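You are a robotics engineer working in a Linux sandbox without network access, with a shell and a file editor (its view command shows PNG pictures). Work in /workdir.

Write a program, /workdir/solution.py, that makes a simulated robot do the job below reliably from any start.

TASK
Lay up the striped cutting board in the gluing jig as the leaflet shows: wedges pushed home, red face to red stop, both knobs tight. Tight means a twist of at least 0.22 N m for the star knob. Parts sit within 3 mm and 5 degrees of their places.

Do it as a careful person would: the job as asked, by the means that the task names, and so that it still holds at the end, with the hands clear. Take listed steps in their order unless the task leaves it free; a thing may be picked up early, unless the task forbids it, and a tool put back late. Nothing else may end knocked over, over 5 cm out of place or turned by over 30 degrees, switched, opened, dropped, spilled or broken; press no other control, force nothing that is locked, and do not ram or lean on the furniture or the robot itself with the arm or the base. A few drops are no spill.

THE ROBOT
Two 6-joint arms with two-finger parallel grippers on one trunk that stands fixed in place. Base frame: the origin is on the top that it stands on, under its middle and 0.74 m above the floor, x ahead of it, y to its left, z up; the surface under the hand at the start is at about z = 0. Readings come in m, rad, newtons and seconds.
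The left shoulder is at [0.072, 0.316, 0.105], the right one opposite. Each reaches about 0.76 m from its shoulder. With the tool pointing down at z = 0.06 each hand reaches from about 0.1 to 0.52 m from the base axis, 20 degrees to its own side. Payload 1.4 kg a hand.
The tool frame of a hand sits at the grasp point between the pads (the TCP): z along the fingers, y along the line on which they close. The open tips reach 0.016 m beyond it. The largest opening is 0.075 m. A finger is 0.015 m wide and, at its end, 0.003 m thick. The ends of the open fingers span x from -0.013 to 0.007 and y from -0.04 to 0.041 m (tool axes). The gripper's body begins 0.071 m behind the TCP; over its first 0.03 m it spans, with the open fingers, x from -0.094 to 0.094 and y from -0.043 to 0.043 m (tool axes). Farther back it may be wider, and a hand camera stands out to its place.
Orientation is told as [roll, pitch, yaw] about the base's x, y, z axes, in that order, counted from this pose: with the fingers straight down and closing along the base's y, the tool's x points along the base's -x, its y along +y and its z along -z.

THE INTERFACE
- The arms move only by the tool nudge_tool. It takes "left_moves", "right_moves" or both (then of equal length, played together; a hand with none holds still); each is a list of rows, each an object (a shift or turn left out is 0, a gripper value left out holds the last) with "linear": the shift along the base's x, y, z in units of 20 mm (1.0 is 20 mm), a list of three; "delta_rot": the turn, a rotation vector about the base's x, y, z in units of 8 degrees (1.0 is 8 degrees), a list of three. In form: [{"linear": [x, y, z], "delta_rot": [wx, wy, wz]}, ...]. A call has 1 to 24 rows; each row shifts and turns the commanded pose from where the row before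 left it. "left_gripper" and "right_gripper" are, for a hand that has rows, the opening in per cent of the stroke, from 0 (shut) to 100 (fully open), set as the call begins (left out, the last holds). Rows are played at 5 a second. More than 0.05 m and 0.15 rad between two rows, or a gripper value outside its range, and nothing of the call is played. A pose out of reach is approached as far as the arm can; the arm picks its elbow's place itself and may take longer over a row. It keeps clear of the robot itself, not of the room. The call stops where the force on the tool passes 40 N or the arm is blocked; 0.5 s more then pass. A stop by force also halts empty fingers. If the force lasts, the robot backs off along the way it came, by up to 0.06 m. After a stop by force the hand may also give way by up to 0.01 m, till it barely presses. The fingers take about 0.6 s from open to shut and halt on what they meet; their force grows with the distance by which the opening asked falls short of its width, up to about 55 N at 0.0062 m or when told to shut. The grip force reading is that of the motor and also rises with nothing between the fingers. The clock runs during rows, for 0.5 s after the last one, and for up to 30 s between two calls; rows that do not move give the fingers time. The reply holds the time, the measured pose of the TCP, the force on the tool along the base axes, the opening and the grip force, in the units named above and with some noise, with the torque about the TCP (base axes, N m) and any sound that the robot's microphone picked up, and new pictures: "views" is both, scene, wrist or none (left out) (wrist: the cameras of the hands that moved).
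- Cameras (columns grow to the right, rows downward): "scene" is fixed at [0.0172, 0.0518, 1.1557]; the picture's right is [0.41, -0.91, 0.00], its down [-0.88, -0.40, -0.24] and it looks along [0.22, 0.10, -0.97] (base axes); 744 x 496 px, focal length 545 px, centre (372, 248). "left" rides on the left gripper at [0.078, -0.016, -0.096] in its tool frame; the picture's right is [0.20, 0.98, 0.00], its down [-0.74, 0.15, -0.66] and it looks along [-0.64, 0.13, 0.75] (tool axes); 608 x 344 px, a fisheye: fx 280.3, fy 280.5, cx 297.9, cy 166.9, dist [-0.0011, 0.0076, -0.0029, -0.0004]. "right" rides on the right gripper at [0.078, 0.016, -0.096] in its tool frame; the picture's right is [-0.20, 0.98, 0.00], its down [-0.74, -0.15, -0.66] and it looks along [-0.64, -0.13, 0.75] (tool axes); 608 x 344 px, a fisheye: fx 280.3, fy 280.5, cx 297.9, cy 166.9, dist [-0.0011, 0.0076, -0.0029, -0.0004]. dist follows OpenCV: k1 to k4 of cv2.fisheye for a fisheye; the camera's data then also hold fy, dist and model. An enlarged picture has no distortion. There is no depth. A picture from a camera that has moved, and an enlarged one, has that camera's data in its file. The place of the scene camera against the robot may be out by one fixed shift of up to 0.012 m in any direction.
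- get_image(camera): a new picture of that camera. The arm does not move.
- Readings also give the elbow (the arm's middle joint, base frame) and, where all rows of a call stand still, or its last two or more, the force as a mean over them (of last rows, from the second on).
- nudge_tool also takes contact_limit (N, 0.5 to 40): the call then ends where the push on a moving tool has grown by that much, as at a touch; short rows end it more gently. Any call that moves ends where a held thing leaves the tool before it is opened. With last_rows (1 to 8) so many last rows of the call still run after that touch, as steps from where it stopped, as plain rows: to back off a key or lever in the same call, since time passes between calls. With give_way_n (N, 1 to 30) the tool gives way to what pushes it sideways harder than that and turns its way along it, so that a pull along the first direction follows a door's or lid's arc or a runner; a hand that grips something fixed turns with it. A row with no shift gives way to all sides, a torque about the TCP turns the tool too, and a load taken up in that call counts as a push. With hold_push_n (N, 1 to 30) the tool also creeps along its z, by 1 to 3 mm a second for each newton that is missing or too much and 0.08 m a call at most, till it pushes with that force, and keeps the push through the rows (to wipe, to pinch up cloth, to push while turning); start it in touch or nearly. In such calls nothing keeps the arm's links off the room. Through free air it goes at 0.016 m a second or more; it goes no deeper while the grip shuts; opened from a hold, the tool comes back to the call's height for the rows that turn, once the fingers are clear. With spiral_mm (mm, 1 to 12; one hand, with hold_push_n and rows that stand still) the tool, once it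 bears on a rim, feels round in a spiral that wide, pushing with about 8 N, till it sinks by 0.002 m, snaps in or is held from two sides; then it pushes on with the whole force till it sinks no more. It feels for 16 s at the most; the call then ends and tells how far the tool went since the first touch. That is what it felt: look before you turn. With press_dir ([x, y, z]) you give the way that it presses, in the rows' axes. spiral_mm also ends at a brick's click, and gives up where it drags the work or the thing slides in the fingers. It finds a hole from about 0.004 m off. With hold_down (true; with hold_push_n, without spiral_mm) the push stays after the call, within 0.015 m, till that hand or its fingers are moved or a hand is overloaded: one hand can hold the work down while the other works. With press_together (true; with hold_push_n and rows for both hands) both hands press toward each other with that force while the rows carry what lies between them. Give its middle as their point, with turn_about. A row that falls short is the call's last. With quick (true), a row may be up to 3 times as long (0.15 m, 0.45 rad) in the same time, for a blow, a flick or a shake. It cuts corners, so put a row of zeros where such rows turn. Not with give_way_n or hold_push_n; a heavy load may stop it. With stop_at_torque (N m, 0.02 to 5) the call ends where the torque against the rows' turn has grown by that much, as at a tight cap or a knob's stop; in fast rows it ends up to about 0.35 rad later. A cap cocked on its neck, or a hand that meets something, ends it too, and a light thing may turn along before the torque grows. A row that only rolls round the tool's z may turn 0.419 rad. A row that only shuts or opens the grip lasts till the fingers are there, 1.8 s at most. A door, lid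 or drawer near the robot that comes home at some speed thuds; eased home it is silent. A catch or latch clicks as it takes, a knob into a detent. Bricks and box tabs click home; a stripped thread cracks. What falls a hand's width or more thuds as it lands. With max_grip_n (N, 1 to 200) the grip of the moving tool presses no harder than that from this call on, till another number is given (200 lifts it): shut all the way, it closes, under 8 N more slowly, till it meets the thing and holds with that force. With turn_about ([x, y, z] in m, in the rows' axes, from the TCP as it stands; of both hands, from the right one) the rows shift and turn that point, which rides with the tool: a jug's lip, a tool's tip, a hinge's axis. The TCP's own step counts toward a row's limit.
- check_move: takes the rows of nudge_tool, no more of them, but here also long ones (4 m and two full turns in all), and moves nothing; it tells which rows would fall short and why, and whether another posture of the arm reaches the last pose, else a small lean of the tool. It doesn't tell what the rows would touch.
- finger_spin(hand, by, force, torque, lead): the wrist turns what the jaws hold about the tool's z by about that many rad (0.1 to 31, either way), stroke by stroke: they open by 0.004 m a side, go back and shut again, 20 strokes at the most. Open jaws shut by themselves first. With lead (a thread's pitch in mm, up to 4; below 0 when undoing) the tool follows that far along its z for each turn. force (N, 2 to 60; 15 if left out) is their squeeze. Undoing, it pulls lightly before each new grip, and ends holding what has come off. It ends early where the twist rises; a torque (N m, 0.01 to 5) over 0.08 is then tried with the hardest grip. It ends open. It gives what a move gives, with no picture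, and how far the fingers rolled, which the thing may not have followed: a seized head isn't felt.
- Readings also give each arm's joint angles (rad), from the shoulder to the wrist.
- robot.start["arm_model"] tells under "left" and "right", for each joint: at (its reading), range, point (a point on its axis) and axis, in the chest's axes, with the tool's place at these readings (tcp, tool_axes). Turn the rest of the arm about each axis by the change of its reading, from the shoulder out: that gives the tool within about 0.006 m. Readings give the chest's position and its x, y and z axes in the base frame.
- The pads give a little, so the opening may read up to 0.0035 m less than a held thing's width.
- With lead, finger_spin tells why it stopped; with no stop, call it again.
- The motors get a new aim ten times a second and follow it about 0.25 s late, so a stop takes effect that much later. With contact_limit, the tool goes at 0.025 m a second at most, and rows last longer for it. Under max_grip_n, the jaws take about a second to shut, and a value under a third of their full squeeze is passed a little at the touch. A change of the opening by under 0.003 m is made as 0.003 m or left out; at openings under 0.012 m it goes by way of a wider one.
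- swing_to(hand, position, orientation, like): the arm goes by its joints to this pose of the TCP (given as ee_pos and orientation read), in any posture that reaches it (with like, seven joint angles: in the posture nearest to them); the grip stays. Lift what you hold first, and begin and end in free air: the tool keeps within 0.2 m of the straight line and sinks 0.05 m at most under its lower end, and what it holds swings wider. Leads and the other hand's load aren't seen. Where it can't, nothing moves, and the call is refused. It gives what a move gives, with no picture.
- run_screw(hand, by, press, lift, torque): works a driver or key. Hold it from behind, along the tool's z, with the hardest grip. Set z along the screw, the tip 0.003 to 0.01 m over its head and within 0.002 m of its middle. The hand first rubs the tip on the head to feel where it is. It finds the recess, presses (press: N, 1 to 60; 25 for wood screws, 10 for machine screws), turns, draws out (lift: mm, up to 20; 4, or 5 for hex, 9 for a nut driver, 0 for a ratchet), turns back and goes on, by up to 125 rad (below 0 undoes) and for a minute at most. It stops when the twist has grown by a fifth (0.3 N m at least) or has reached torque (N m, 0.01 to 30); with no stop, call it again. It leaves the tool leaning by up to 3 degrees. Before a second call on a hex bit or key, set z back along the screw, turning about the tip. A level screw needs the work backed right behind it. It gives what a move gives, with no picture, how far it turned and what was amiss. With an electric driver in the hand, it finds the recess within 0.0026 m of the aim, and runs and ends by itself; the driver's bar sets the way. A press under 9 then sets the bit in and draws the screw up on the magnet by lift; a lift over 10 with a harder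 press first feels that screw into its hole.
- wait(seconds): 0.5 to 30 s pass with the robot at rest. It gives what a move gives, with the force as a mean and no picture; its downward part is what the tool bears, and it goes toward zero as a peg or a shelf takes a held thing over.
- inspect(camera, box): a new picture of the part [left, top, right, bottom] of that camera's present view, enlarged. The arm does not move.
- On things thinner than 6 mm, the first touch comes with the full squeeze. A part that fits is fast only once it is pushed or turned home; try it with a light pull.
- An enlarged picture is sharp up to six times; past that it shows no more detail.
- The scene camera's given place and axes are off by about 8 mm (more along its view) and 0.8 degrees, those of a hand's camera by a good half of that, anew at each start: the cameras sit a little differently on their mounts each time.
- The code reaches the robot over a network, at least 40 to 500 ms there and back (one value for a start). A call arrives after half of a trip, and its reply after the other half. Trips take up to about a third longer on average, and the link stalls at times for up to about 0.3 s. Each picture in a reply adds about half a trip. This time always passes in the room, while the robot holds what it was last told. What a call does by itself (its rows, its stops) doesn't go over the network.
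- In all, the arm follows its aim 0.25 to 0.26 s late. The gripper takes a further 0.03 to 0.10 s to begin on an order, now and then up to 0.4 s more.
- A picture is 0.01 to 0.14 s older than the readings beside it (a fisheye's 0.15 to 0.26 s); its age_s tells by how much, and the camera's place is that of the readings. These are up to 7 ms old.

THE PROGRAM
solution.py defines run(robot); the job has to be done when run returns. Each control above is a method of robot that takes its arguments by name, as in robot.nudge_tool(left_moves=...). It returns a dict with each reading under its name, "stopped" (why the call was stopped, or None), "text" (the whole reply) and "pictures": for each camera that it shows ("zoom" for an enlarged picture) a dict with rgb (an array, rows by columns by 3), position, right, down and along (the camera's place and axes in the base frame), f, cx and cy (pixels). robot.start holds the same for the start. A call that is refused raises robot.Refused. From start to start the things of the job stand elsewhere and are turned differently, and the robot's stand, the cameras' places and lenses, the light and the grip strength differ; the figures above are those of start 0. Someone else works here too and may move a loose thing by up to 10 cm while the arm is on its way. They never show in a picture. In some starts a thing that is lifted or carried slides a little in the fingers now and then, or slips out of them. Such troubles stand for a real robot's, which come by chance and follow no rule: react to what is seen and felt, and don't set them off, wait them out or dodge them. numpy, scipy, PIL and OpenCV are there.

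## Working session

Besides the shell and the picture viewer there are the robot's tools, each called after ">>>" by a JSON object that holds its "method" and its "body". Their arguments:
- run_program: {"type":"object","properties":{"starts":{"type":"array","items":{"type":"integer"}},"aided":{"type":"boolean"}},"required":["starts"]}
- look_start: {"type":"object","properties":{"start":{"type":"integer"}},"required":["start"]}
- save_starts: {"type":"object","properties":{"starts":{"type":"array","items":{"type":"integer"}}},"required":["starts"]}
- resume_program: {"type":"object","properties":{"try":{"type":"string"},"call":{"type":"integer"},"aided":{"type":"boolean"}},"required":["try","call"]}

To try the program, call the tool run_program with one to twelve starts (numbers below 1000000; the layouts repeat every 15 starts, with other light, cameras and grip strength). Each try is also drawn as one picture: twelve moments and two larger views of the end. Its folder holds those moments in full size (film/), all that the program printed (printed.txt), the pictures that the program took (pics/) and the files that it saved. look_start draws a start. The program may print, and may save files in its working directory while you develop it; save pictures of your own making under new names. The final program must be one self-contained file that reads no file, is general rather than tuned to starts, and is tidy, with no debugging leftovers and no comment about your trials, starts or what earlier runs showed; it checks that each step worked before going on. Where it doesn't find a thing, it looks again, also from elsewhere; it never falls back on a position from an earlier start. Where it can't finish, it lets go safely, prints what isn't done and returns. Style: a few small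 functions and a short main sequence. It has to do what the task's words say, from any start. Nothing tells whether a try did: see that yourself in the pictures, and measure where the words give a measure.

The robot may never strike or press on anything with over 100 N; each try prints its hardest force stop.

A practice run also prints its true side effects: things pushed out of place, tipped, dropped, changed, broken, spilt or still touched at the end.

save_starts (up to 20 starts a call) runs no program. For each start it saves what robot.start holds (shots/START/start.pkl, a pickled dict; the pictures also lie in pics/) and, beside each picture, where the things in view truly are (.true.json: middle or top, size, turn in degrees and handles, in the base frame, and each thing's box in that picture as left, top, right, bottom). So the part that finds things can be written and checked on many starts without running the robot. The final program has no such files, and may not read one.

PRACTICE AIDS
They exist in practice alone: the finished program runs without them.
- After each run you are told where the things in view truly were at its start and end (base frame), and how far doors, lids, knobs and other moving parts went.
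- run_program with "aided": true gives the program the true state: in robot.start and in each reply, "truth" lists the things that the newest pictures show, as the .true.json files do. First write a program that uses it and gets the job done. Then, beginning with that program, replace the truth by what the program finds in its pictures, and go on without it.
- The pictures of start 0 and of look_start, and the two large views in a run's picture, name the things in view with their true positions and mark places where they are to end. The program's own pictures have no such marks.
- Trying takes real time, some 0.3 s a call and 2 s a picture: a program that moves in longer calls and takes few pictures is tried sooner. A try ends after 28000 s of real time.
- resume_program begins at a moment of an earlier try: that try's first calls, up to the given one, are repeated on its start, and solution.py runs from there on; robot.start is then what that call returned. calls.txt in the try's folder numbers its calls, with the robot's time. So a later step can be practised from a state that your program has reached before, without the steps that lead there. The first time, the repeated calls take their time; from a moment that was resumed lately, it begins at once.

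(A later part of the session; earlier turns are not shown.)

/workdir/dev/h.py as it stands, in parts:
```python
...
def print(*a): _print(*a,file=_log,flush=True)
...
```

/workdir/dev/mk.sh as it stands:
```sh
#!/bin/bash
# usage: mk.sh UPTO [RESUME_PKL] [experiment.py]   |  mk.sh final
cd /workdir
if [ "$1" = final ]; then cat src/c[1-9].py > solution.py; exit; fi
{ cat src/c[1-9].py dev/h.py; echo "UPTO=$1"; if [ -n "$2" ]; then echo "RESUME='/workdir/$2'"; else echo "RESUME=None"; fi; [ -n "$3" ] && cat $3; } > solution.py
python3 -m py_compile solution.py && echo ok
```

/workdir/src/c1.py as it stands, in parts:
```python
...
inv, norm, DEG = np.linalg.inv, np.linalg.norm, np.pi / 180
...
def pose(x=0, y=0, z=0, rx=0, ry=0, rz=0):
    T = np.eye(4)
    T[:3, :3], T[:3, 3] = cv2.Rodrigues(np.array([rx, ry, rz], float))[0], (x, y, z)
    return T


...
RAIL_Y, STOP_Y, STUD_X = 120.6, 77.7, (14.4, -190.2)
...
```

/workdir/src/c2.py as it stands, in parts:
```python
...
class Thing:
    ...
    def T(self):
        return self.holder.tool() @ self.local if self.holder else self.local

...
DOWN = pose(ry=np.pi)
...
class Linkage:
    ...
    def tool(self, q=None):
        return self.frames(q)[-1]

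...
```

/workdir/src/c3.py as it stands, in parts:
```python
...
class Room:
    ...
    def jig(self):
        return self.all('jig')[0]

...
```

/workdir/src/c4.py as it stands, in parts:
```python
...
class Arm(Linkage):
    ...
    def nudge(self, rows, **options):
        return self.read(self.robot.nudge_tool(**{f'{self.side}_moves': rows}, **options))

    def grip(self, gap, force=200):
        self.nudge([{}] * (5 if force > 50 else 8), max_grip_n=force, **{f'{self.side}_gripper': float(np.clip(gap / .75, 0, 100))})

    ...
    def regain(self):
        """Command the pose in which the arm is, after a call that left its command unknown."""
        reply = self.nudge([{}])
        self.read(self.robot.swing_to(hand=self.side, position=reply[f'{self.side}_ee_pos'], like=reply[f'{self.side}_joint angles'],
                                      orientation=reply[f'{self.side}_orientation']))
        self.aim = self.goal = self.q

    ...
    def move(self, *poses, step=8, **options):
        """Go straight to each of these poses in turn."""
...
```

```bash
cd /workdir && cat src/c5.py
```

```text
# ---------------------------------------------------------------- finding

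LOOKOUTS = {'left': [lookout(*view) for view in ((.4, -1), (-.1, -1), (-.5, -1), (-.8, 1), (-.3, 1), (.2, 1), (.7, 1))],
            'right': [np.array([.5, .1, -.2, -.1, 1.05, -1.9])]
            + [lookout(*view) for view in ((.4, 1), (-.1, 1), (.9, -1), (.5, -1), (.2, -1))]}


def seat_camera(arm):
    """Learn from its view of the fingers how the camera sits on the hand."""
    picture, own = arm.look(), Thing(arm.filter, 'fingers', fingers(round(arm.gap, 1)))
    own.put(pose(), [.1] * 3 + [.001] * 3, arm)
    picture.mask_hand([palm(round(arm.gap))])
    picture.measure(own, least=.7)
    picture.mask_hand([own.shape, palm(round(arm.gap))])
    return picture


def survey(room):
    """Look over the bench with both hands until all things are found."""
    pictures = []
    for arm in room.arms:
        arm.rise(45)
    for arm in room.arms:
        for q in LOOKOUTS[arm.side]:
            if arm is room.left or arm.leeway(q, arm.obstacles(), least=60) > 50:
                arm.travel(q)
                pictures.append(seat_camera(arm))
                if room.all('jig'):
                    room.follow(pictures[-1], room.jig)
                elif len(pictures) >= 4:
                    room.discover(pictures, ['jig'])
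        if not room.all('jig'):
            raise Trouble('the jig is not to be seen')
        room.discover(pictures, ['leaflet'])
        arm.park()
    room.discover(pictures, WANTED)
    room.top = ConvexHull(np.concatenate([apply(thing.T, thing.shape.corners)[:, :2] for thing in room.things]
                                         + [[arm.base[:2, 3] for arm in room.arms]])).equations


# ---------------------------------------------------------------- taking and putting down

DROP = {'wedge': 41, 'caul': 55, 'knob': 28}
Hold = collections.namedtuple('Hold', 'cost reach seat width fits')
Plan = collections.namedtuple('Plan', 'cost arm hold gap part_pose tool_pose')


@functools.cache
def holds(kind):
    """The ways to hold a part, the best first.  The tool's pose on the part is reach at first, and seat once the
    pads have turned the part square to them; fits tells whether it can be fitted in that hold."""
    if kind == 'knob':
        spots = [(0, pose(z=24), 34.4, True)]
    elif kind == 'wedge':
        spots = [(2 * (k % 2), pose(z=60, rz=k * np.pi / 2), 30 + 8 * (k % 2), k == 0) for k in range(4)]
    else:
        best, height, width = (-57, 25, 32) if kind == 'caul' else (22, 30, STRIPS[kind])
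        spots = [(abs(x) / 5, pose(best + x, z=height), width, True) for x in (0, 10)]
        spots += [((x / 40) ** 2, pose(x, z=height), width, False) for x in (0, -25, 25, -50, 50, -75, 75, -95, 95)]
    found = []
    for (cost, T, width, fits), lean, roll in itertools.product(spots, (0, 10, -10, 20, -20, 32, -32, 45, -45), (0, 11, -11, 22, -22, 32, -32)):
        reach, seat = [T @ pose(z=-10, rx=r * DEG) @ pose(ry=lean * DEG) @ pose(z=10) @ DOWN for r in (roll, 0)]
        if kind != 'knob' or abs(roll) < 15:
            found.append(Hold(cost + abs(lean) / 8 + abs(roll) / 4, reach, seat, width, fits and abs(lean) <= 10 * (kind != 'knob')))
    return sorted(found, key=lambda hold: hold.cost)


def best_opening(arm, T, width, obstacles):
    """The leeway of the open hand at T, and the gap that gives it."""
    q = arm.solve(T, .05)
    if q is None or arm.solve(pose(z=30) @ T, .02) is None:
        return -1, 0
    obstacles = obstacles + [(BENCH, pose(z=-3))]
    return max((arm.leeway(q, obstacles, gap, least=10), gap) for gap in np.minimum(width + np.array([28, 18, 11, 6]), 75))


def fitting_place(arm, kind, place, seat):
    """The way round in which a part that is held like this can be brought to its place in the jig, or None."""
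    reach = lambda P, z: arm.solve(pose(z=z) @ arm.room.jig.T @ P @ seat, .08)
    options = [P for P in likenesses(kind, place) if reach(P, 0) is not None and reach(P, DROP.get(kind, 20)) is not None]
    return min(options, key=lambda P: abs(reach(P, 0)[5])) if options and arm.side == 'left' else None


def plan_grasp(arms, part, T, place):
    """The best way to take a part that lies at T.  One that needs a second grasp before fitting costs over 25."""
    best = Plan(np.inf, *[None] * 5)
    for hold, arm in itertools.product(holds(part.kind), arms):
        if hold.cost < best.cost:
            direct = hold.fits and fitting_place(arm, part.kind, place, hold.seat) is not None
            cost = hold.cost + (0 if direct else 25 + (arm.side == 'right'))
            for U in likenesses(part.kind, T) if cost < best.cost else ():
                leeway, gap = best_opening(arm, U @ hold.reach, hold.width, arm.obstacles([part]) + [(part.shape, U)])
                total = cost + max(8 - leeway, 0) ** 2 / 2 + abs(arm.solve(U @ hold.reach)[5]) / 2 if leeway > 1 else np.inf
                if total < best.cost:
                    best = Plan(total, arm, hold, gap, U, U @ hold.reach)
    return best


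def still_there(picture, part):
    """Look whether a part lies as it did, but for a shift along its length."""
    part.put(part.T, np.maximum(lying(part.T, 2.5, .04), (50 * part.shape.long, 0, 0, 0, 0, 0)))
    return picture.measure(part, picture.arm.room.things, .65)


def approach(room, part, place):
    """Bring an open hand close over the part, looking at it twice on the way; returns the plan for the grasp."""
    for _ in range(6):
        plan = plan_grasp(room.arms, part, part.T, place)
        arm = plan.arm
        if arm is None:
            raise Trouble(f'no hand can get at the {part.kind}')
        room.arms[arm is room.left].park()
        arm.grip(75)
        arm.travel(arm.above(plan.tool_pose, 90))
        for height in (90, 30):
            picture = arm.look()
            room.refresh(picture, part)
            if not (height < 90 and still_there(picture, part) or room.seek([picture], part, part.middle, 130, .3)):
                raise Trouble(f'the {part.kind} is gone')
            before, plan = plan, plan_grasp([arm], part, part.T, place)
            if plan.arm is None or (apart(plan.tool_pose, before.tool_pose) > (height / 3, .4)).any():
                break
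            if height < 90:
                return plan
            arm.move(pose(z=30) @ plan.tool_pose)
        arm.rise(50)
    raise Trouble(f'the {part.kind} is not seen well')


def check_hold(arm, along=8):
    """Look where the held part sits in the hand; it may have slid."""
    part, picture = arm.held, arm.look()
    for shift, turn, least in ((2, .03, .8), (7, .15, .55)):
        part.put(part.local, (along if part.shape.long else shift, .7, shift, .01, turn, .007), arm)
        if picture.measure(part, arm.room.things, least):
            return picture
    raise Trouble(f'the {part.kind} is not in the hand as it should be')


def pick(room, part, place):
    """Take the part and lift it; returns the arm that has it."""
    _, arm, hold, gap, _, T = approach(room, part, place)
    arm.grip(gap)
    arm.settle(pose(z=24) @ T, (2.5, 1.5, 2), at=pose(z=TIP))
    arm.move(T, step=6)
    if abs((arm.tool() - T)[2, 3]) > 7:
        raise Trouble(f'a finger has landed on something at the {part.kind}')
    arm.grip(0)
    if not -4.5 < arm.gap - hold.width < 2.5:
        raise Trouble(f'the fingers have missed the {part.kind}')
    part.put(pose(*(inv(arm.tool()) @ T)[:3, 3] * (1, 0, 1)) @ inv(hold.seat), np.zeros(6), arm)
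    arm.held = part
    arm.rise(80)
    check_hold(arm, 40)
    return arm


def fit_to_place(arm, place):
    """The held part's place, the right way round, if it can be fitted as it is held; else None."""
    kind, seat = arm.held.kind, inv(arm.held.local)
    if any((apart(hold.seat, seat) < (11, .2)).all() for hold in holds(kind) if hold.fits):
        return fitting_place(arm, kind, place, seat)
    return None


def release(arm, extra=8):
    """Open the fingers a little and draw them out."""
    part = arm.held
    T = part.T
    arm.grip(arm.gap + extra)
    part.put(T, (3, 3, 2, .02, .02, .03))
    arm.held = None
    arm.goal = arm.q
    arm.command([arm.q], 30)
    arm.rise(90)
    arm.grip(75)


def free_spot(arm, part, place):
    """A bare spot on the bench where the held part can be put down and the left hand can take it for fitting."""
    room, options, obstacles = arm.room, [], arm.obstacles() + [arm.body(arm.q)[0], arm.room.left.body(arm.room.left.q)[0]]
    for x, y, turn in RANDOM.uniform((110, -200, -np.pi), (480, 560, np.pi), (4000, 3)):
        T = pose(x, y, rz=turn)
        inside = (apply(T, part.shape.corners)[:, :2] @ room.top[:, :2].T + room.top[:, 2]).max() < 0
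        if inside and len(options) < 150 and arm.solve(T @ inv(part.local), .1) is not None:
            space = clearance([(part.shape, T)], obstacles, 45)
            options += [(space - norm((T - part.T)[:2, 3]) / 40, T)] * int(space > 12)
    for _, T in sorted(options, key=lambda option: -option[0]):
        leeway, _ = best_opening(arm, T @ inv(part.local), arm.gap, arm.obstacles())
        if leeway > 8 and plan_grasp([room.left], part, T, place).cost < 3:
            return T
    raise Trouble(f'there is no room to put down the {part.kind}')


def put_down(arm, part, place):
    spot = free_spot(arm, part, place)
    arm.travel(arm.above(spot @ inv(part.local), 80))
    arm.room.refresh(check_hold(arm))
    arm.move(*[pose(z=z) @ spot @ inv(part.local) for z in (28, -1.5)], step=6)
    release(arm, 16)


def fetch(room, part, place):
    """Get the part into the left hand, by way of the bench if need be; returns its place, the right way round."""
    for _ in range(3):
        arm = pick(room, part, place)
        if fit_to_place(arm, place) is not None:
            return fit_to_place(arm, place)
        put_down(arm, part, place)
    raise Trouble(f'the {part.kind} does not come into the right hold')


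# ---------------------------------------------------------------- fitting

def carrying(arm, P):
    """The tool's pose that puts the held part at P in the jig."""
    return arm.room.jig.T @ P @ inv(arm.held.local)


def look_at_work(arm):
    """Measure the held part and the jig in one picture."""
    if not check_hold(arm).measure(arm.room.jig, arm.room.things, .4):
        raise Trouble('the jig is not seen')


def hover(arm, P, height):
    """Bring the held part this high over P in the jig, and take a fresh look at both."""
    arm.travel(arm.above(carrying(arm, P), height + 45))
    arm.move(arm.above(carrying(arm, P), height))
    look_at_work(arm)


def bring(arm, P, shifts, turns=(1, 1, 1), point=0):
    """Settle the held part at P in the jig, with these tolerances for a point along its length."""
    arm.settle(carrying(arm, P), shifts, turns, arm.held.local @ pose(point))


def in_jig(room, part):
    return inv(room.jig.T) @ part.T


def inspect(room, part, spread):
    """Look at a part in the jig; returns its pose there."""
    arm = room.left
    turn = np.arctan2(*arm.tool()[1::-1, 0])
    views = [arm.above(pose(*part.middle, rz=turn + more) @ pose(-back) @ DOWN, 100)
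             for back in ((80, 40, 0) if part.shape.long else (20, 0)) for more in (np.pi, 0, 2.5, -2.5)]
    arm.travel(views[arm.first_free(views, arm.obstacles())])
    picture = arm.look()
    picture.measure(room.jig, room.things, .4)
    part.put(part.T, spread)
    if not picture.measure(part, room.things):
        raise Trouble(f'the {part.kind} is not where it was put')
    return in_jig(room, part)


def push_strip(room, strip, place):
    """Push a strip toward the fence with the side of the shut fingers, low enough not to tip it."""
    arm, width = room.left, STRIPS[strip.kind]
    start, end = in_jig(room, strip)[0, 3] - width / 2 - 8, place[0, 3] - width / 2 + 7
    tips = [lambda x, y=y, lean=lean, turn=turn: room.jig.T @ pose(x, y * np.sign(turn), PLATE + 7, ry=-lean * DEG) @ pose(z=TIP, rz=turn) @ DOWN
            for y, lean in ((0, 10), (10, 10), (21, 10), (21, 6), (21, 2)) for turn in np.array([1, -1]) * np.sign(arm.q[5]) * np.pi / 2]
    tip = tips[arm.first_free([tip(start) for tip in tips], arm.obstacles([strip]), 0)]
    arm.grip(0)
    arm.travel(arm.above(tip(start), 75))
    arm.settle(pose(z=30) @ tip(start), (2, 2, 1.5), at=pose(z=TIP))
    arm.move(tip(start), tip(end), step=4)
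    arm.move(tip(end - 15))
    arm.rise(80)
    arm.grip(75)
    strip.put(room.jig.T @ place, lying(place, 3, .02))


def lay_strip(room, strip, place):
    """Lower one end between the rails, slide it up to its rail, then lower the other end."""
    arm, place = room.left, fetch(room, strip, place)
    tilted = lambda inset, height, tilt: pose(-9) @ place @ pose(120 - inset, 0, height, ry=tilt * DEG) @ pose(-120)
    hover(arm, tilted(7, 12, 5), 21)
    bring(arm, tilted(7, 12, 5), (2, 2, 2), (1, 1, .7))
    arm.move(*[carrying(arm, tilted(*way)) for way in ((7, 1, 5), (-8, 1, 5), (-7, -1, -1), (-1, -3, 0))], step=3)
    release(arm, 7)
    print('released', twist(inv(place) @ inspect(room, strip, (20, 3, 4, .02, .04, .02))).round(3))
    push_strip(room, strip, place)
    print('pushed', twist(inv(place) @ inspect(room, strip, (2.5, 3, 3, .02, .03, .02))).round(3))


def set_wedge(room, wedge, place):
    """Lower a wedge between the strips and its stop, and push it home."""
    arm, place = room.left, fetch(room, wedge, place)
    hover(arm, pose(-2, 0, 41) @ place, 10)
    bring(arm, pose(-2, 0, 41) @ place, (1, 1, 3))
    arm.move(*[carrying(arm, pose(x, 0, z) @ place) for x, z in ((-2, 26), (-.5, 19))], step=4)
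    print('wedge in', twist(inv(place) @ in_jig(room, wedge)))
    look_at_work(arm)
    bring(arm, pose(-.5, 0, 19) @ place, (3, .5, 4), (.7, 2, 2))
    arm.move(carrying(arm, place), step=4)
    for _ in range(3):
        before = arm.tool()
        arm.nudge([{}] * 15, hold_push_n=30)
        print('wedge pressed', twist(inv(place) @ in_jig(room, wedge)))
        if (before - arm.tool())[2, 3] < 1:
            break
    arm.regain()
    release(arm, 16)
    print('wedge', twist(inv(place) @ inspect(room, wedge, (3, 3, 3, .03, .03, .03))).round(3))


def lay_caul(room, caul, place):
    """Put the near hole over its stud, then swing the far hole over the other stud while lowering the caul."""
    arm, place = room.left, fetch(room, caul, place)
    over = lambda depth, tilt, swing=0: (place @ pose(-np.ptp(STUD_X) / 2, 0, STUD_TOP - STRIP_TOP - depth, rz=swing * DEG)
                                         @ pose(ry=-tilt * DEG) @ pose(HOLE_X))
    hover(arm, over(-6, 1.5), 6)
    bring(arm, over(-5, 1.5), (.7, .7, 2), (1, .7, .4), -HOLE_X)
    for way in ((3, 1.5), (6, 1.5, 1.5), (9, 1.5, -1.5), (12, 1, 1), (15, 0, 0), (30, 0), (53, 0)):
        arm.move(carrying(arm, over(*way)), step=3)
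    release(arm, 16)
    print('caul', twist(inv(place) @ inspect(room, caul, (3, 3, 3, .03, .03, .03))).round(3))


def run_on_knob(room, knob, place):
    arm, place = room.left, fetch(room, knob, place)
    top = pose(z=STUD_TOP - place[2, 3]) @ place
    hover(arm, pose(z=5) @ top, 6)
    bring(arm, pose(z=4) @ top, (.6, .6, 2), (1, 1, 5))
    arm.move(carrying(arm, pose(z=-8) @ top), step=3)


def places():
    """Each part's kind, its place in the jig and how it is fitted, in the leaflet's order."""
    widths = np.array([STRIPS[wood] for wood in LAY_UP])
    return ([(wood, pose(x, 0, PLATE, rz=np.pi / 2), lay_strip) for wood, x in zip(LAY_UP, widths / 2 - np.cumsum(widths))]
            + [('wedge', pose(-155, y, PLATE), set_wedge) for y in (STOP_Y, -STOP_Y)]
            + [('caul', pose(np.mean(STUD_X), 0, STRIP_TOP), lay_caul)]
            + [('knob', pose(x, 0, CAUL_TOP), run_on_knob) for x in STUD_X[::-1]])


def recover(room):
    """Bring the hands into a known state after a step has failed."""
    for arm in room.arms:
        if arm.held and arm.gap < 8:
            T = arm.held.T
            arm.held.put(pose(*T[:2, 3], rz=np.arctan2(T[1, 0], T[0, 0])), lying(pose(), 30, .5))
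            arm.held = None
        if not arm.held and arm.gap < 70:
            arm.grip(arm.gap + 10)
            arm.rise(60)


def fit(room, kind, place, method):
    for _ in range(4):
        loose = [part for part in room.all(kind) if part not in room.fitted]
        part = min(loose, key=lambda part: plan_grasp(room.arms, part, part.T, place).cost)
        try:
            method(room, part, place)
            return room.fitted.append(part)
        except Trouble as trouble:
            print(f'Trying again: {trouble}')
            recover(room)
    raise Trouble(f'the {kind} does not get into its place')


def run(robot):
    room = Room(robot)
    survey(room)
    for kind, place, method in places():
        fit(room, kind, place, method)
```

```bash
cd /workdir && cat dev/h.py dev/x1.py dev/off.py dev/lg.sh dev/mock.py dev/mall.sh; ls runs/024_start0 | head -30; ls runs/026_start0
```

```text
# ================= dev harness
import pickle,time,traceback,os,sys
np.set_printoptions(precision=2,suppress=True,linewidth=170)
_log=open('log.txt','w');_print=print
def print(*a): _print(*a,file=_log,flush=True)
class Proxy:
    def __init__(s,robot): s.r=robot;s.n=0;s.start=robot.start;s.Refused=robot.Refused;s.truth={};s.last=robot.start
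    def __getattr__(s,name):
        def f(**k):
            r=getattr(s.r,name)(**k);s.n+=1
            if 'time' in r: s.last=r
            sd=k.get('hand') or k.get('camera') or ('left' if 'left_moves' in k else 'right')
            o={a:(len(b) if a.endswith('moves') else round(b,2) if isinstance(b,float) else b) for a,b in k.items() if a not in('position','orientation','like') and b!=200}
            print('  #%d'%s.n,r.get('time'),name[:5],o,r.get(sd+'_ee_pos'),'F',r.get(sd+'_contact_force'),'gap',r.get(sd+'_finger_gap'),r['stopped'] or '',*[v for a,v in r.items() if 'sound' in a])
            if r['stopped'] or name not in('nudge_tool','get_image','swing_to') or set(k)-{sd+'_moves',sd+'_gripper','views','max_grip_n'} and name=='nudge_tool': print('     TEXT',[l for l in r['text'].split('\n') if not l.startswith(('left','right','chest','time'))])
            if r.get('truth'): s.truth=r['truth']
            return r
        return f
def draw(pic,scale=1):
    im=(pic.rgb*(.8+.2*pic.clear[...,None])).clip(0,255).astype(np.uint8)
    for t,view in pic.seen:
        try: P=pic.outline(t.shape,view,[])[0]
        except Exception: continue
        for u in pic.project(apply(view,P)): cv2.circle(im,(int(round(u[0])),int(round(u[1]))),0,(0,255,0),1)
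    cv2.imwrite('o%03d.png'%pic.n,im[...,::-1])
_look=Arm.look
def look(s):
    p=_look(s);p.n=s.robot.n;p.seen=[]
    if s.robot.r is not None and hasattr(s.robot,'last'):
        d=dict(s.robot.last['pictures'][s.side]);d['rgb']=cv2.imencode('.png',d['rgb'])[1];dump(s.room,'s%03d'%p.n,dict(pic=d,side=s.side))
    return p
Arm.look=look
_measure=Picture.measure
def measure(s,thing,others=(),least=.55):
    e=s.view(thing);r=_measure(s,thing,others,least)
    if r is not None: print('    measure#%d'%s.n,thing.kind,r,'share %.2f'%s.share,'moved',twist(inv(e)@s.view(thing))*[1,1,1,57.3,57.3,57.3])
    if r is not None: s.seen=[x for x in s.seen if x[0] is not thing]+[(thing,s.view(thing))];draw(s)
    return r
Picture.measure=measure
Room.note=lambda s,tag,pic,thing,score,T:print('    ',tag,'#%d'%pic.n,thing.kind,'%.2f'%score,T[:2,3],'%.0f'%(twist(T)[5]/DEG))
def traced(f,after=None):
    def g(*a,**k):
        t=time.process_time();print('>',f.__name__,*[x.kind if isinstance(x,Thing) else x.side if isinstance(x,Arm) else '' for x in a]);r=f(*a,**k)
        print('<',f.__name__,'cpu %.1f'%(time.process_time()-t),after(a,r) if after else '');return r
    return g
for _n in 'survey pick put_down free_spot hover release inspect push_strip'.split():
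    if _n in globals(): globals()[_n]=traced(globals()[_n])
approach=traced(approach,lambda a,r:('cost %.1f'%r.cost,r.arm.side,twist(r.hold.reach@DOWN)*[1,1,1,57.3,57.3,57.3],r.gap))
check_hold=traced(check_hold,lambda a,r:twist(inv(a[0].held.local)@DOWN)*[1,1,1,57.3,57.3,57.3])
_move=Arm.move
def move(s,*P,**k):
    _move(s,*P,**k);print('    miss',(s.tool()-P[-1])[:3,3],twist(s.tool()@inv(P[-1]))[3:]/DEG,'dq',(s.q-s.goal)/DEG)
Arm.move=move
_settle=Arm.settle
def settle(s,T,*a,**k):
    n=s.robot.n;_settle(s,T,*a,**k);at=k.get('at',a[2] if len(a)>2 else pose());print('    settled',s.robot.n-n,twist(inv(T@at)@s.tool()@at)*[1,1,1,57.3,57.3,57.3])
Arm.settle=settle
_command=Arm.command;CMD=[]
def command(s,aims,step,**k):
    q=s.q;_command(s,aims,step,**k);CMD.append((s.robot.n,s.side,q,np.array(aims),s.q,s.droop(s.q),s.held and s.held.kind))
Arm.command=command
def dump(room,name,more={}):
    th=lambda t:(t.kind,t.index,t.guess,t.holder and t.holder.side)
    d=dict(x=room.filter.x,P=room.filter.P,things=[th(t) for t in room.things],fitted=[room.things.index(t) for t in room.fitted],top=getattr(room,'top',None),n=room.left.robot.n,
        arms=[{k:getattr(a,k) for k in('q','gap','aim','goal','slack_at')} for a in room.arms])
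    pickle.dump({**d,**more},open(name+'.pkl','wb'))
    if not more: print('=== checkpoint',name,'call',d['n'])
def load(room,path):
    d=pickle.load(open(path,'rb'));A={a.side:a for a in room.arms}
    for k,i,g,h in d['things']:
        t=Thing(room.filter,k);t.index,t.guess,t.holder=i,g,A.get(h);room.things.append(t)
        if h: A[h].held=t
    room.filter.x,room.filter.P,room.top=d['x'],d['P'],d['top'];room.fitted=[room.things[i] for i in d['fitted']]
    for a,v in zip(room.arms,d['arms']): a.__dict__.update({k:v[k] for k in('q','gap','aim','goal','slack_at')})
    room.left.robot.n=d['n'];return d
def report(room):
    for t in room.things: print('  thing',t.kind,t.T[:3,3],twist(t.T)[3:]/DEG,'in jig',twist(inv(room.jig.T)@t.T)*[1,1,1,57.3,57.3,57.3])
def run(robot):
    robot=Proxy(robot);room=Room(robot);t0=time.process_time()
    try:
        if RESUME: load(room,RESUME)
        else: survey(room);report(room);dump(room,'c0')
        if 'experiment' in globals(): experiment(room)
        else:
          for kind,place,method in places()[len(room.fitted):UPTO]:
            print('=== fit',kind);fit(room,kind,place,method);dump(room,'c%d'%len(room.fitted))
    except Exception as e:
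        print(traceback.format_exc());_print('FAIL',repr(e)[:200]);dump(room,'cx')
    report(room);_print('fitted',len(room.fitted),'calls',robot.n,'cpu %.0f'%(time.process_time()-t0))
def tru(a,name='knob'):
    r=a.nudge([{}]*3);print('   T','F',r['left_contact_force'],r['left_moment'],'q5 %.1f yaw %.1f defl %.2f gap %.1f'%(a.q[5]/DEG,r['left_orientation'][2]/DEG,(a.aim-a.q)[5]/DEG,a.gap),[l for l in r['text'].split('\n') if not l.startswith(('left','right','chest','time'))]);return r
def experiment(room):
    arm=room.left;arm.robot.n=613;arm.regain()
    at=lambda turn,z:room.jig.T@pose(STUD_X[1]+.7,0,z,rz=turn*DEG)@pose(z=24)@DOWN
    for k in range(3):
        t0=np.arctan2(*(-arm.tool()[1::-1,0]))/DEG
        for t in np.arange(t0-8,-85,-8):
            arm.move(at(t,71));tru(arm)
        r=arm.nudge([{}],views='wrist');print('TRUE',[(t['centre'],t['yaw']) for t in r['truth'] if 'knob' in t['name']])
        arm.grip(54);arm.move(at(0,71),at(t+120,71),step=30);arm.grip(0)
# offline access to a saved look: room,pic=state('016_start0',246)
import glob,os,pickle,json,sys
os.makedirs('/tmp/off',exist_ok=True);os.chdir('/tmp/off')
exec(''.join(open(f).read() for f in sorted(glob.glob('/workdir/src/c[1-9].py')))+open('/workdir/dev/h.py').read())
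print=_print
class Dummy:
    start=pickle.load(open('/workdir/shots/0/start.pkl','rb'));Refused=Exception
def state(run,n):
    room=Room(Proxy(Dummy));d=load(room,f'/workdir/runs/{run}/s{n:03d}.pkl');arm=room.arms[d['side']=='right']
    p=Picture(arm,{**d['pic'],'rgb':cv2.imdecode(d['pic']['rgb'],1)});p.mask_hand(hand(arm.gap,arm.sign)[:2]);p.n=n;p.seen=[]
    return room,p
#!/bin/bash
# lg.sh run from-pattern to-pattern [all]
sed -n "/$2/,/$3/p" /workdir/runs/$1/log.txt | sed "s/left_moves/L/;s/right_moves/R/;s/nudge //;s/_gripper//;s/  */ /g;s/np.int64//;s/array//" | cut -c1-${W:-125} | if [ -z "$4" ]; then grep -v "^ #.*gap [0-9.]* *$" | grep -v "^> \(release\|push\|check_hold\|pick\|insp\|hover\|free\|appr\)\|^< \(release\|push\|pick\|insp\|hover\|free\|put\)\|TEXT \[\]\|^ miss\|^ thing"; else cat; fi
# planner test without physics or vision: mock.py start[:seed] ...
import glob,sys,time,pickle,traceback
exec(''.join(open(f).read() for f in sorted(glob.glob('src/c[1-9].py'))))
exec('def things'+open('dev/vt.py').read().split('def things')[1].split('def survey_log')[0]);sys.path.insert(0,'dev');import truth as TR
np.set_printoptions(precision=2,suppress=True,linewidth=190)
_print=print;print=lambda *a:None
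class Pic:
    def __init__(s,arm): s.arm=arm
    def measure(s,*a,**k): return True
class Robot:
    def __init__(s,n): s.start=pickle.load(open(f'shots/{n%15}/start.pkl','rb'))
ROWS=[0]
def nudge(s,rows,**o): s.q=s.aim;ROWS[0]+=len(rows);return {'stopped':None}
def grip(s,gap): s.gap=gap if gap>0 or not s.want else s.want
Arm.nudge=nudge;Arm.grip=grip;Arm.look=lambda s:Pic(s);Arm.LAG=np.zeros(6)+1e-9;Arm.droop=lambda s,q:np.zeros(6);Arm.want=0;Arm.regain=lambda s:None
Room.refresh=lambda *a,**k:None;Room.seek=lambda *a,**k:True
_approach=approach;OUT=[]
def approach(*a):
    r=_approach(*a);r[1].want=r.hold.width;t=twist(r.hold.reach@DOWN);OUT.append('%s%s%.0f'%(a[1].kind[:2],r[1].side[0].upper(),r[0])+('(%d,%d,%d)'%(t[0],t[4]/DEG,t[3]/DEG) if r[0]>4 else ''));return r
_release=release
def release(arm,*a): _release(arm,*a);arm.want=0
exec(open('dev/mockx.py').read())
for arg in sys.argv[1:]:
    n,seed=(list(map(int,arg.split(':')))+[None])[:2]
    room=Room(Robot(n));t0=time.time();OUT.clear();ROWS[0]=0
    for k,T in things(n)[::-1]:
        t=Thing(room.filter,k);t.put(T,np.zeros(6));room.things.append(t)
    if not room.all('leaflet'): t=Thing(room.filter,'leaflet');t.put(room.jig.T@pose(175),np.zeros(6));room.things.append(t)
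    room.top=ConvexHull(np.concatenate([apply(t.T,t.shape.corners)[:,:2] for t in room.things]+[[a.base[:2,3] for a in room.arms]])).equations
    try:
        for a in room.arms: a.q=a.aim=a.goal=lookout(.3,a.sign);a.park()
        for kind,place,method in places(): fit(room,kind,place,method)
    except Trouble as e: OUT.append('FAIL %s @%s'%(e,[f.name+':%d'%f.lineno for f in traceback.extract_tb(e.__traceback__)][2:]))
    _print(arg,'%.0fs rows %d'%(time.time()-t0,ROWS[0]),*OUT,flush=True)
#!/bin/bash
cd /workdir; export OMP_NUM_THREADS=1; python3 dev/mock.py 0$1 1$1 2$1 3$1 4$1 5$1 6$1 7$1 > dev/o1 2>&1 & python3 dev/mock.py 8$1 9$1 10$1 11$1 12$1 13$1 14$1 > dev/o2 2>&1; wait; cat dev/o1 dev/o2
calls.txt
film
film.png
k2.pkl
log.txt
pics
printed.txt
solution.py
calls.txt
cx.pkl
film
film.png
log.txt
pics
printed.txt
solution.py
```

View /workdir/runs/024_start0/film.png

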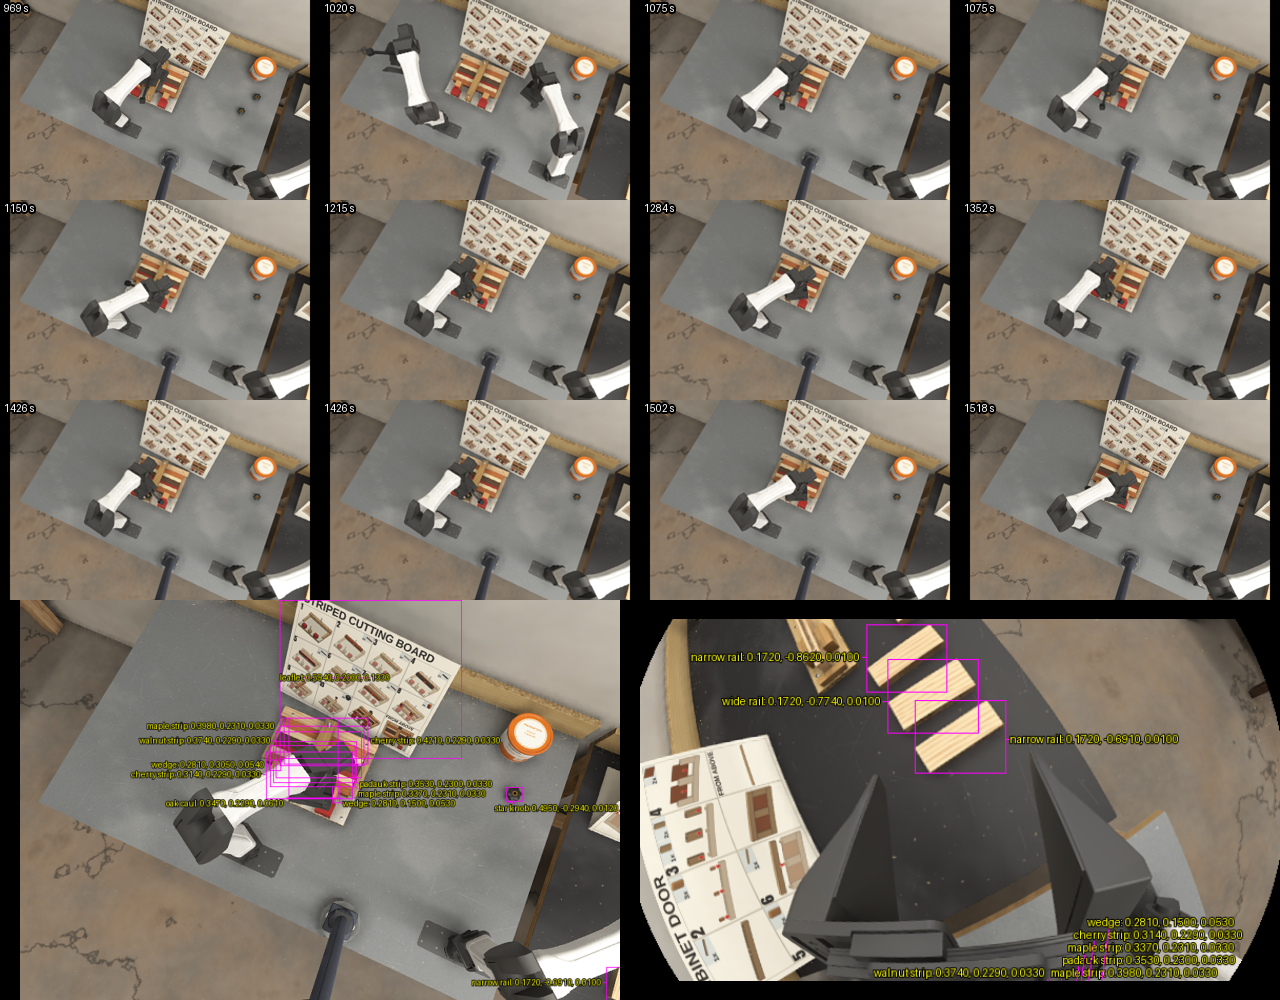

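```bash
cd /workdir && cat runs/024_start0/printed.txt | tail -5; sed -n '/def experiment/,$p' runs/024_start0/solution.py; sed -n '/def experiment/,$p' runs/025_start0/solution.py; head -c 5000 runs/025_start0/log.txt | cut -c1-220
```

```text
fitted 9 calls 613 cpu 1
def experiment(room):
    arm=room.left;arm.robot.n=499;arm.regain();knob=arm.held;arm.held=None
    at=lambda turn,z:room.jig.T@pose(STUD_X[1]+.7,0,z,rz=turn*DEG)@pose(z=24)@DOWN
    arm.grip(54);z=77.4
    for k in range(16):
        arm.move(*[at(t,z) for t in ((-60,0,60) if k else (60,))],step=30)
        arm.grip(0,12)
        try:
            arm.move(*[at(t,z) for t in (0,-60)],step=30,stop_at_torque=.15)
        except Trouble as e:
            print(e);tru(arm);break
        print('defl %.2f gap %.1f'%((arm.aim-arm.q)[5]/DEG,arm.gap),arm.robot.last['left_moment'])
        if k%4==0: tru(arm)
        z-=1.25/3;arm.grip(54)
    arm.grip(0);arm.regain();tru(arm);dump(room,'k2')
    for k in range(14):
        arm.move(arm.tool(arm.goal)@pose(rz=2.5*DEG));tru(arm)
def experiment(room):
    arm=room.left;L=room.all('leaflet')[0].T
    face=lambda y,h:apply(L,np.array([-96+142*h,y,266*h]))
    arm.travel(arm.above(pose(*face(0,.35))@pose(-95,0,45)@pose(ry=-.25)@DOWN,0));pic=arm.look()
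    for i,(y,h) in enumerate(((-50,.46),(-150,.46),(150,.17),(50,.17),(-50,.17),(-150,.17))):
        u=pic.project(apply(inv(pic.camera()),face(y,h)));b=np.r_[u-55,u+55].clip(0,(608,344,608,344)).astype(int).tolist()
        z=arm.robot.inspect(camera='left',box=b)['pictures']['zoom'];cv2.imwrite('z%d.png'%i,z['rgb'][...,::-1])
  #34 88.6 nudge {'left_moves': 22} [0.4514, 0.2027, 0.1411] F [-5.1, 2.5, -3.1] gap 0.075 
  #35 89.5 nudge {'left_moves': 1, 'views': 'wrist'} [0.4515, 0.2026, 0.1412] F [-5.3, 1.8, -2.8] gap 0.075 
  #36 None inspe {'camera': 'left', 'box': [157, 161, 267, 271]} None F None gap None 
     TEXT ['4.62 times; it has an f, cx and cy of its own']
  #37 None inspe {'camera': 'left', 'box': [50, 134, 160, 244]} None F None gap None 
     TEXT ['2.98 times; it has an f, cx and cy of its own']
  #38 None inspe {'camera': 'left', 'box': [376, 109, 486, 219]} None F None gap None 
     TEXT ['4.16 times; it has an f, cx and cy of its own']
  #39 None inspe {'camera': 'left', 'box': [290, 85, 400, 195]} None F None gap None 
     TEXT ['5.13 times; it has an f, cx and cy of its own']
  #40 None inspe {'camera': 'left', 'box': [180, 58, 290, 168]} None F None gap None 
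     TEXT ['4.87 times; it has an f, cx and cy of its own']
  #41 None inspe {'camera': 'left', 'box': [74, 37, 184, 147]} None F None gap None 
     TEXT ['3.07 times; it has an f, cx and cy of its own']
  thing jig [429.14 227.94   0.31] [0.13 0.1  0.01] in jig [-0.  0.  0.  0.  0.  0.]
  thing leaflet [588.26 198.87  -0.05] [-0.04  0.32 -4.93] in jig [159.11 -29.09  -0.01  -0.16   0.21  -4.94]
  thing walnut [135.57  49.21   0.28] [ 0.08 -0.   90.82] in jig [-293.61 -178.68   -0.15   -0.11    0.02   90.81]
  thing caul [327.67 -63.03  -0.41] [  0.13   0.1  -89.51] in jig [-101.53 -290.96   -0.24    0.11   -0.08  -89.53]
  thing padauk [224.89 543.06  -0.1 ] [-0.    0.04 88.96] in jig [-204.2   315.15   -1.51   -0.19    0.06   88.95]
  thing maple [513.11 518.37  -0.36] [ 0.03  0.   -0.98] in jig [ 84.02 290.42  -1.19  -0.1   -0.1   -0.99]
  thing maple [223.98 -77.74  -0.11] [ 0.04  0.06 96.21] in jig [-205.22 -305.64   -0.09   -0.15    0.1    96.21]
  thing cherry [301.13 509.32  -0.15] [ -0.03  -0.03 -74.12] in jig [-127.96  281.4    -1.34   -0.08   -0.2   -74.13]
  thing cherry [180.88 403.1   -0.35] [ -0.07   0.06 -91.48] in jig [-248.23  175.2    -1.52   -0.1    -0.13  -91.49]
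  thing tub [ 633.77 -265.93   -0.08] [-0.01 -0.01 34.08] in jig [ 204.54 -493.9     1.12   -0.17   -0.07   34.07]
  thing wedge [ 446.22 -186.94   -0.33] [ -0.14   0.05 -61.9 ] in jig [  17.   -414.88    0.34   -0.2    -0.12  -61.92]
  thing wedge [402.02 -45.26   0.04] [ -0.19   0.14 179.49] in jig [ -27.17 -273.2     0.31   -0.35    0.34  179.49]
  thing knob [ 381.59 -247.78   -0.02] [  0.03   0.03 164.89] in jig [ -47.63 -475.71    0.68   -0.14    0.2   164.89]
  thing knob [ 487.44 -298.89    0.23] [ -0.06  -0.05 -12.28] in jig [  58.21 -526.84    1.24   -0.18   -0.17  -12.29]
```

```bash
cd /workdir && tail -42 runs/024_start0/log.txt | head -28 | cut -c1-150; cat > dev/x1.py <<'E'
def tru(a,name='knob'):
    r=a.nudge([{}]*3,views='wrist');print('   T','F',r['left_contact_force'],r['left_moment'],'q5 %.1f yaw %.1f defl %.2f gap %.1f'%(a.q[5]/DEG,r['left_orientation'][2]/DEG,(a.aim-a.q)[5]/DEG,a.gap),[l for l in r['text'].split('\n') if not l.startswith(('left','right','chest','time'))],[(t['centre'],t['yaw']) for t in r.get('truth',[]) if 'knob' in t['name']]);return r
def experiment(room):
    arm=room.left;arm.robot.n=613;arm.regain()
    at=lambda turn,z:room.jig.T@pose(STUD_X[1]+.7,0,z,rz=turn*DEG)@pose(z=24)@DOWN
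    for k in range(2):
        t0=np.arctan2(*(-arm.tool()[1::-1,0]))/DEG
        print('t0',t0)
        arm.grip(54);arm.move(at(t0+60,71),at(t0+120,71),step=30);arm.grip(0);tru(arm)
        for t in t0+120-np.arange(10,121,10):
            arm.move(at(t,71));tru(arm)
E
dev/mk.sh 11 runs/024_start0/k2.pkl dev/x1.py
```

```text
  #600 1501.1 nudge {'left_moves': 4} [0.2463, 0.2212, 0.0947] F [2.8, -2.0, 1.2] gap 0.036 
    miss [ 0.12 -0.31  0.14] [-0.17 -0.06  1.44] dq [ 0.29  0.07 -0.11 -0.09 -0.13  1.15]
  #601 1502.2 nudge {'left_moves': 2, 'views': 'wrist'} [0.2464, 0.2213, 0.0947] F [1.8, -0.9, 1.0] gap 0.036 
   TRUE [([0.247, 0.23, 0.084], -77.0)] F [1.8, -0.9, 1.0] [0.09, -0.21, 0.17] q5 -35.7 defl -1.23 gap 36.0 51.2
  #602 1503.8 nudge {'left_moves': 4} [0.2462, 0.2211, 0.0948] F [2.9, -0.4, 0.9] gap 0.036 
    miss [ 0.24 -0.38  0.58] [-0.1   0.03  1.53] dq [ 0.29  0.21 -0.31  0.07 -0.12  1.24]
  #603 1504.8 nudge {'left_moves': 2, 'views': 'wrist'} [0.2462, 0.2211, 0.0948] F [2.0, -0.3, 0.9] gap 0.036 
   TRUE [([0.247, 0.23, 0.084], -79.0)] F [2.0, -0.3, 0.9] [-0.11, -0.4, 0.15] q5 -37.4 defl -1.61 gap 36.0 51.4
  #604 1506.4 nudge {'left_moves': 4} [0.246, 0.221, 0.0948] F [1.8, -2.3, 0.8] gap 0.036 
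    miss [ 0.46 -0.39  0.19] [-0.2  -0.04  1.85] dq [ 0.4   0.19 -0.23 -0.11 -0.16  1.45]
  #605 1507.4 nudge {'left_moves': 2, 'views': 'wrist'} [0.246, 0.221, 0.0948] F [1.4, -1.4, 0.1] gap 0.036 
   TRUE [([0.247, 0.23, 0.084], -82.0)] F [1.4, -1.4, 0.1] [0.03, -0.53, 0.13] q5 -39.5 defl -1.65 gap 36.0 51.4
  #606 1509.0 nudge {'left_moves': 4} [0.246, 0.2207, 0.0949] F [0.8, 0.0, 2.0] gap 0.036 
    miss [ 0.14 -0.22  0.42] [-0.04 -0.14  2.  ] dq [ 0.27  0.13 -0.21 -0.07  0.02  1.73]
  #607 1510.1 nudge {'left_moves': 2, 'views': 'wrist'} [0.246, 0.2207, 0.0949] F [0.5, 0.0, 1.4] gap 0.036 
   TRUE [([0.247, 0.23, 0.084], -84.0)] F [0.5, 0.0, 1.4] [-0.09, -0.65, 0.17] q5 -41.3 defl -1.93 gap 36.0 51.2
  #608 1511.6 nudge {'left_moves': 4} [0.2461, 0.2201, 0.095] F [0.8, 0.1, 0.7] gap 0.036 
    miss [ 0.42 -0.6   0.28] [ 0.07 -0.22  2.09] dq [ 0.13  0.25 -0.26 -0.15  0.14  1.96]
  #609 1512.7 nudge {'left_moves': 2, 'views': 'wrist'} [0.2461, 0.2201, 0.095] F [0.6, -0.8, 1.2] gap 0.036 
   TRUE [([0.247, 0.23, 0.084], -86.0)] F [0.6, -0.8, 1.2] [-0.12, -0.62, 0.17] q5 -43.1 defl -2.28 gap 36.0 51.1
  #610 1514.2 nudge {'left_moves': 4} [0.2461, 0.22, 0.0951] F [1.8, 0.2, 0.8] gap 0.036 
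    miss [ 0.14 -0.46  0.14] [ 0.14 -0.34  2.24] dq [ 0.04  0.16 -0.15 -0.23  0.27  2.21]
  #611 1515.3 nudge {'left_moves': 2, 'views': 'wrist'} [0.2461, 0.22, 0.0951] F [0.6, -0.1, 1.8] gap 0.036 
   TRUE [([0.247, 0.23, 0.084], -89.0)] F [0.6, -0.1, 1.8] [-0.05, -0.52, 0.2] q5 -45.0 defl -2.52 gap 36.0 51.4
  #612 1516.8 nudge {'left_moves': 4} [0.2462, 0.2198, 0.0952] F [2.7, -1.8, 2.0] gap 0.036 
    miss [ 0.88 -0.5   0.27] [ 0.08 -0.44  2.16] dq [ 0.11  0.19 -0.21 -0.31  0.28  2.06]
  #613 1517.9 nudge {'left_moves': 2, 'views': 'wrist'} [0.2462, 0.2198, 0.0951] F [2.6, -2.0, 1.9] gap 0.036 
   TRUE [([0.247, 0.23, 0.084], -92.0)] F [2.6, -2.0, 1.9] [-0.01, -0.29, 0.2] q5 -47.6 defl -2.03 gap 36.0 51.4
ok
```

>>> {"method": "resume_program", "body": {"try": "024_start0", "call": 613, "aided": true}}

```text
start 0: the program ran to its end; ended at 1634 s after 59 calls; force stops 0; side effects: none; picture: runs/027_start0/film.png
truly, at the start (base frame, m): cherry strip middle [0.308, 0.511, 0.015], turned -74.0 degrees; maple strip middle [0.231, -0.075, 0.015], turned 96.0 degrees; walnut strip middle [0.142, 0.052, 0.015], turned -89.0 degrees; padauk strip middle [0.232, 0.544, 0.015], turned -91.0 degrees; maple strip middle [0.521, 0.519, 0.015], turned 179.0 degrees; cherry strip middle [0.188, 0.405, 0.015], turned 88.0 degrees; wedge middle [0.453, -0.183, 0.033], turned -151.0 degrees; wedge middle [0.409, -0.042, 0.033], turned 90.0 degrees; oak caul middle [0.334, -0.06, 0.013], turned 0.0 degrees; star knob middle [0.387, -0.244, 0.012], turned 105.0 degrees; star knob middle [0.495, -0.294, 0.012], turned -11.0 degrees; lid middle [0.637, -0.26, 0.088], turned -90.0 degrees; hand cleaner tub middle [0.637, -0.26, 0.045], turned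 -90.0 degrees
truly, at the end (base frame, m): cherry strip middle [0.421, 0.229, 0.033], turned 90.0 degrees; maple strip middle [0.398, 0.231, 0.033], turned 90.0 degrees; walnut strip middle [0.374, 0.229, 0.033], turned -90.0 degrees; padauk strip middle [0.353, 0.23, 0.033], turned 90.0 degrees; maple strip middle [0.337, 0.231, 0.033], turned 90.0 degrees; cherry strip middle [0.314, 0.229, 0.033], turned -90.0 degrees; wedge middle [0.281, 0.305, 0.055], turned -90.0 degrees; wedge middle [0.281, 0.15, 0.054], turned -90.0 degrees; oak caul middle [0.347, 0.229, 0.061], turned 90.0 degrees; star knob middle [0.247, 0.23, 0.083], turned 162.0 degrees; star knob middle [0.495, -0.294, 0.012], turned -11.0 degrees; narrow rail middle [0.172, -0.691, 0.01], turned -89.0 degrees; leaflet middle [0.594, 0.2, 0.133], turned -95.0 degrees; wide rail middle [0.172, -0.774, 0.01], turned -91.0 degrees; narrow rail middle [0.172, -0.862, 0.01], turned -88.0 degrees
fitted 9 calls 672 cpu 1
```

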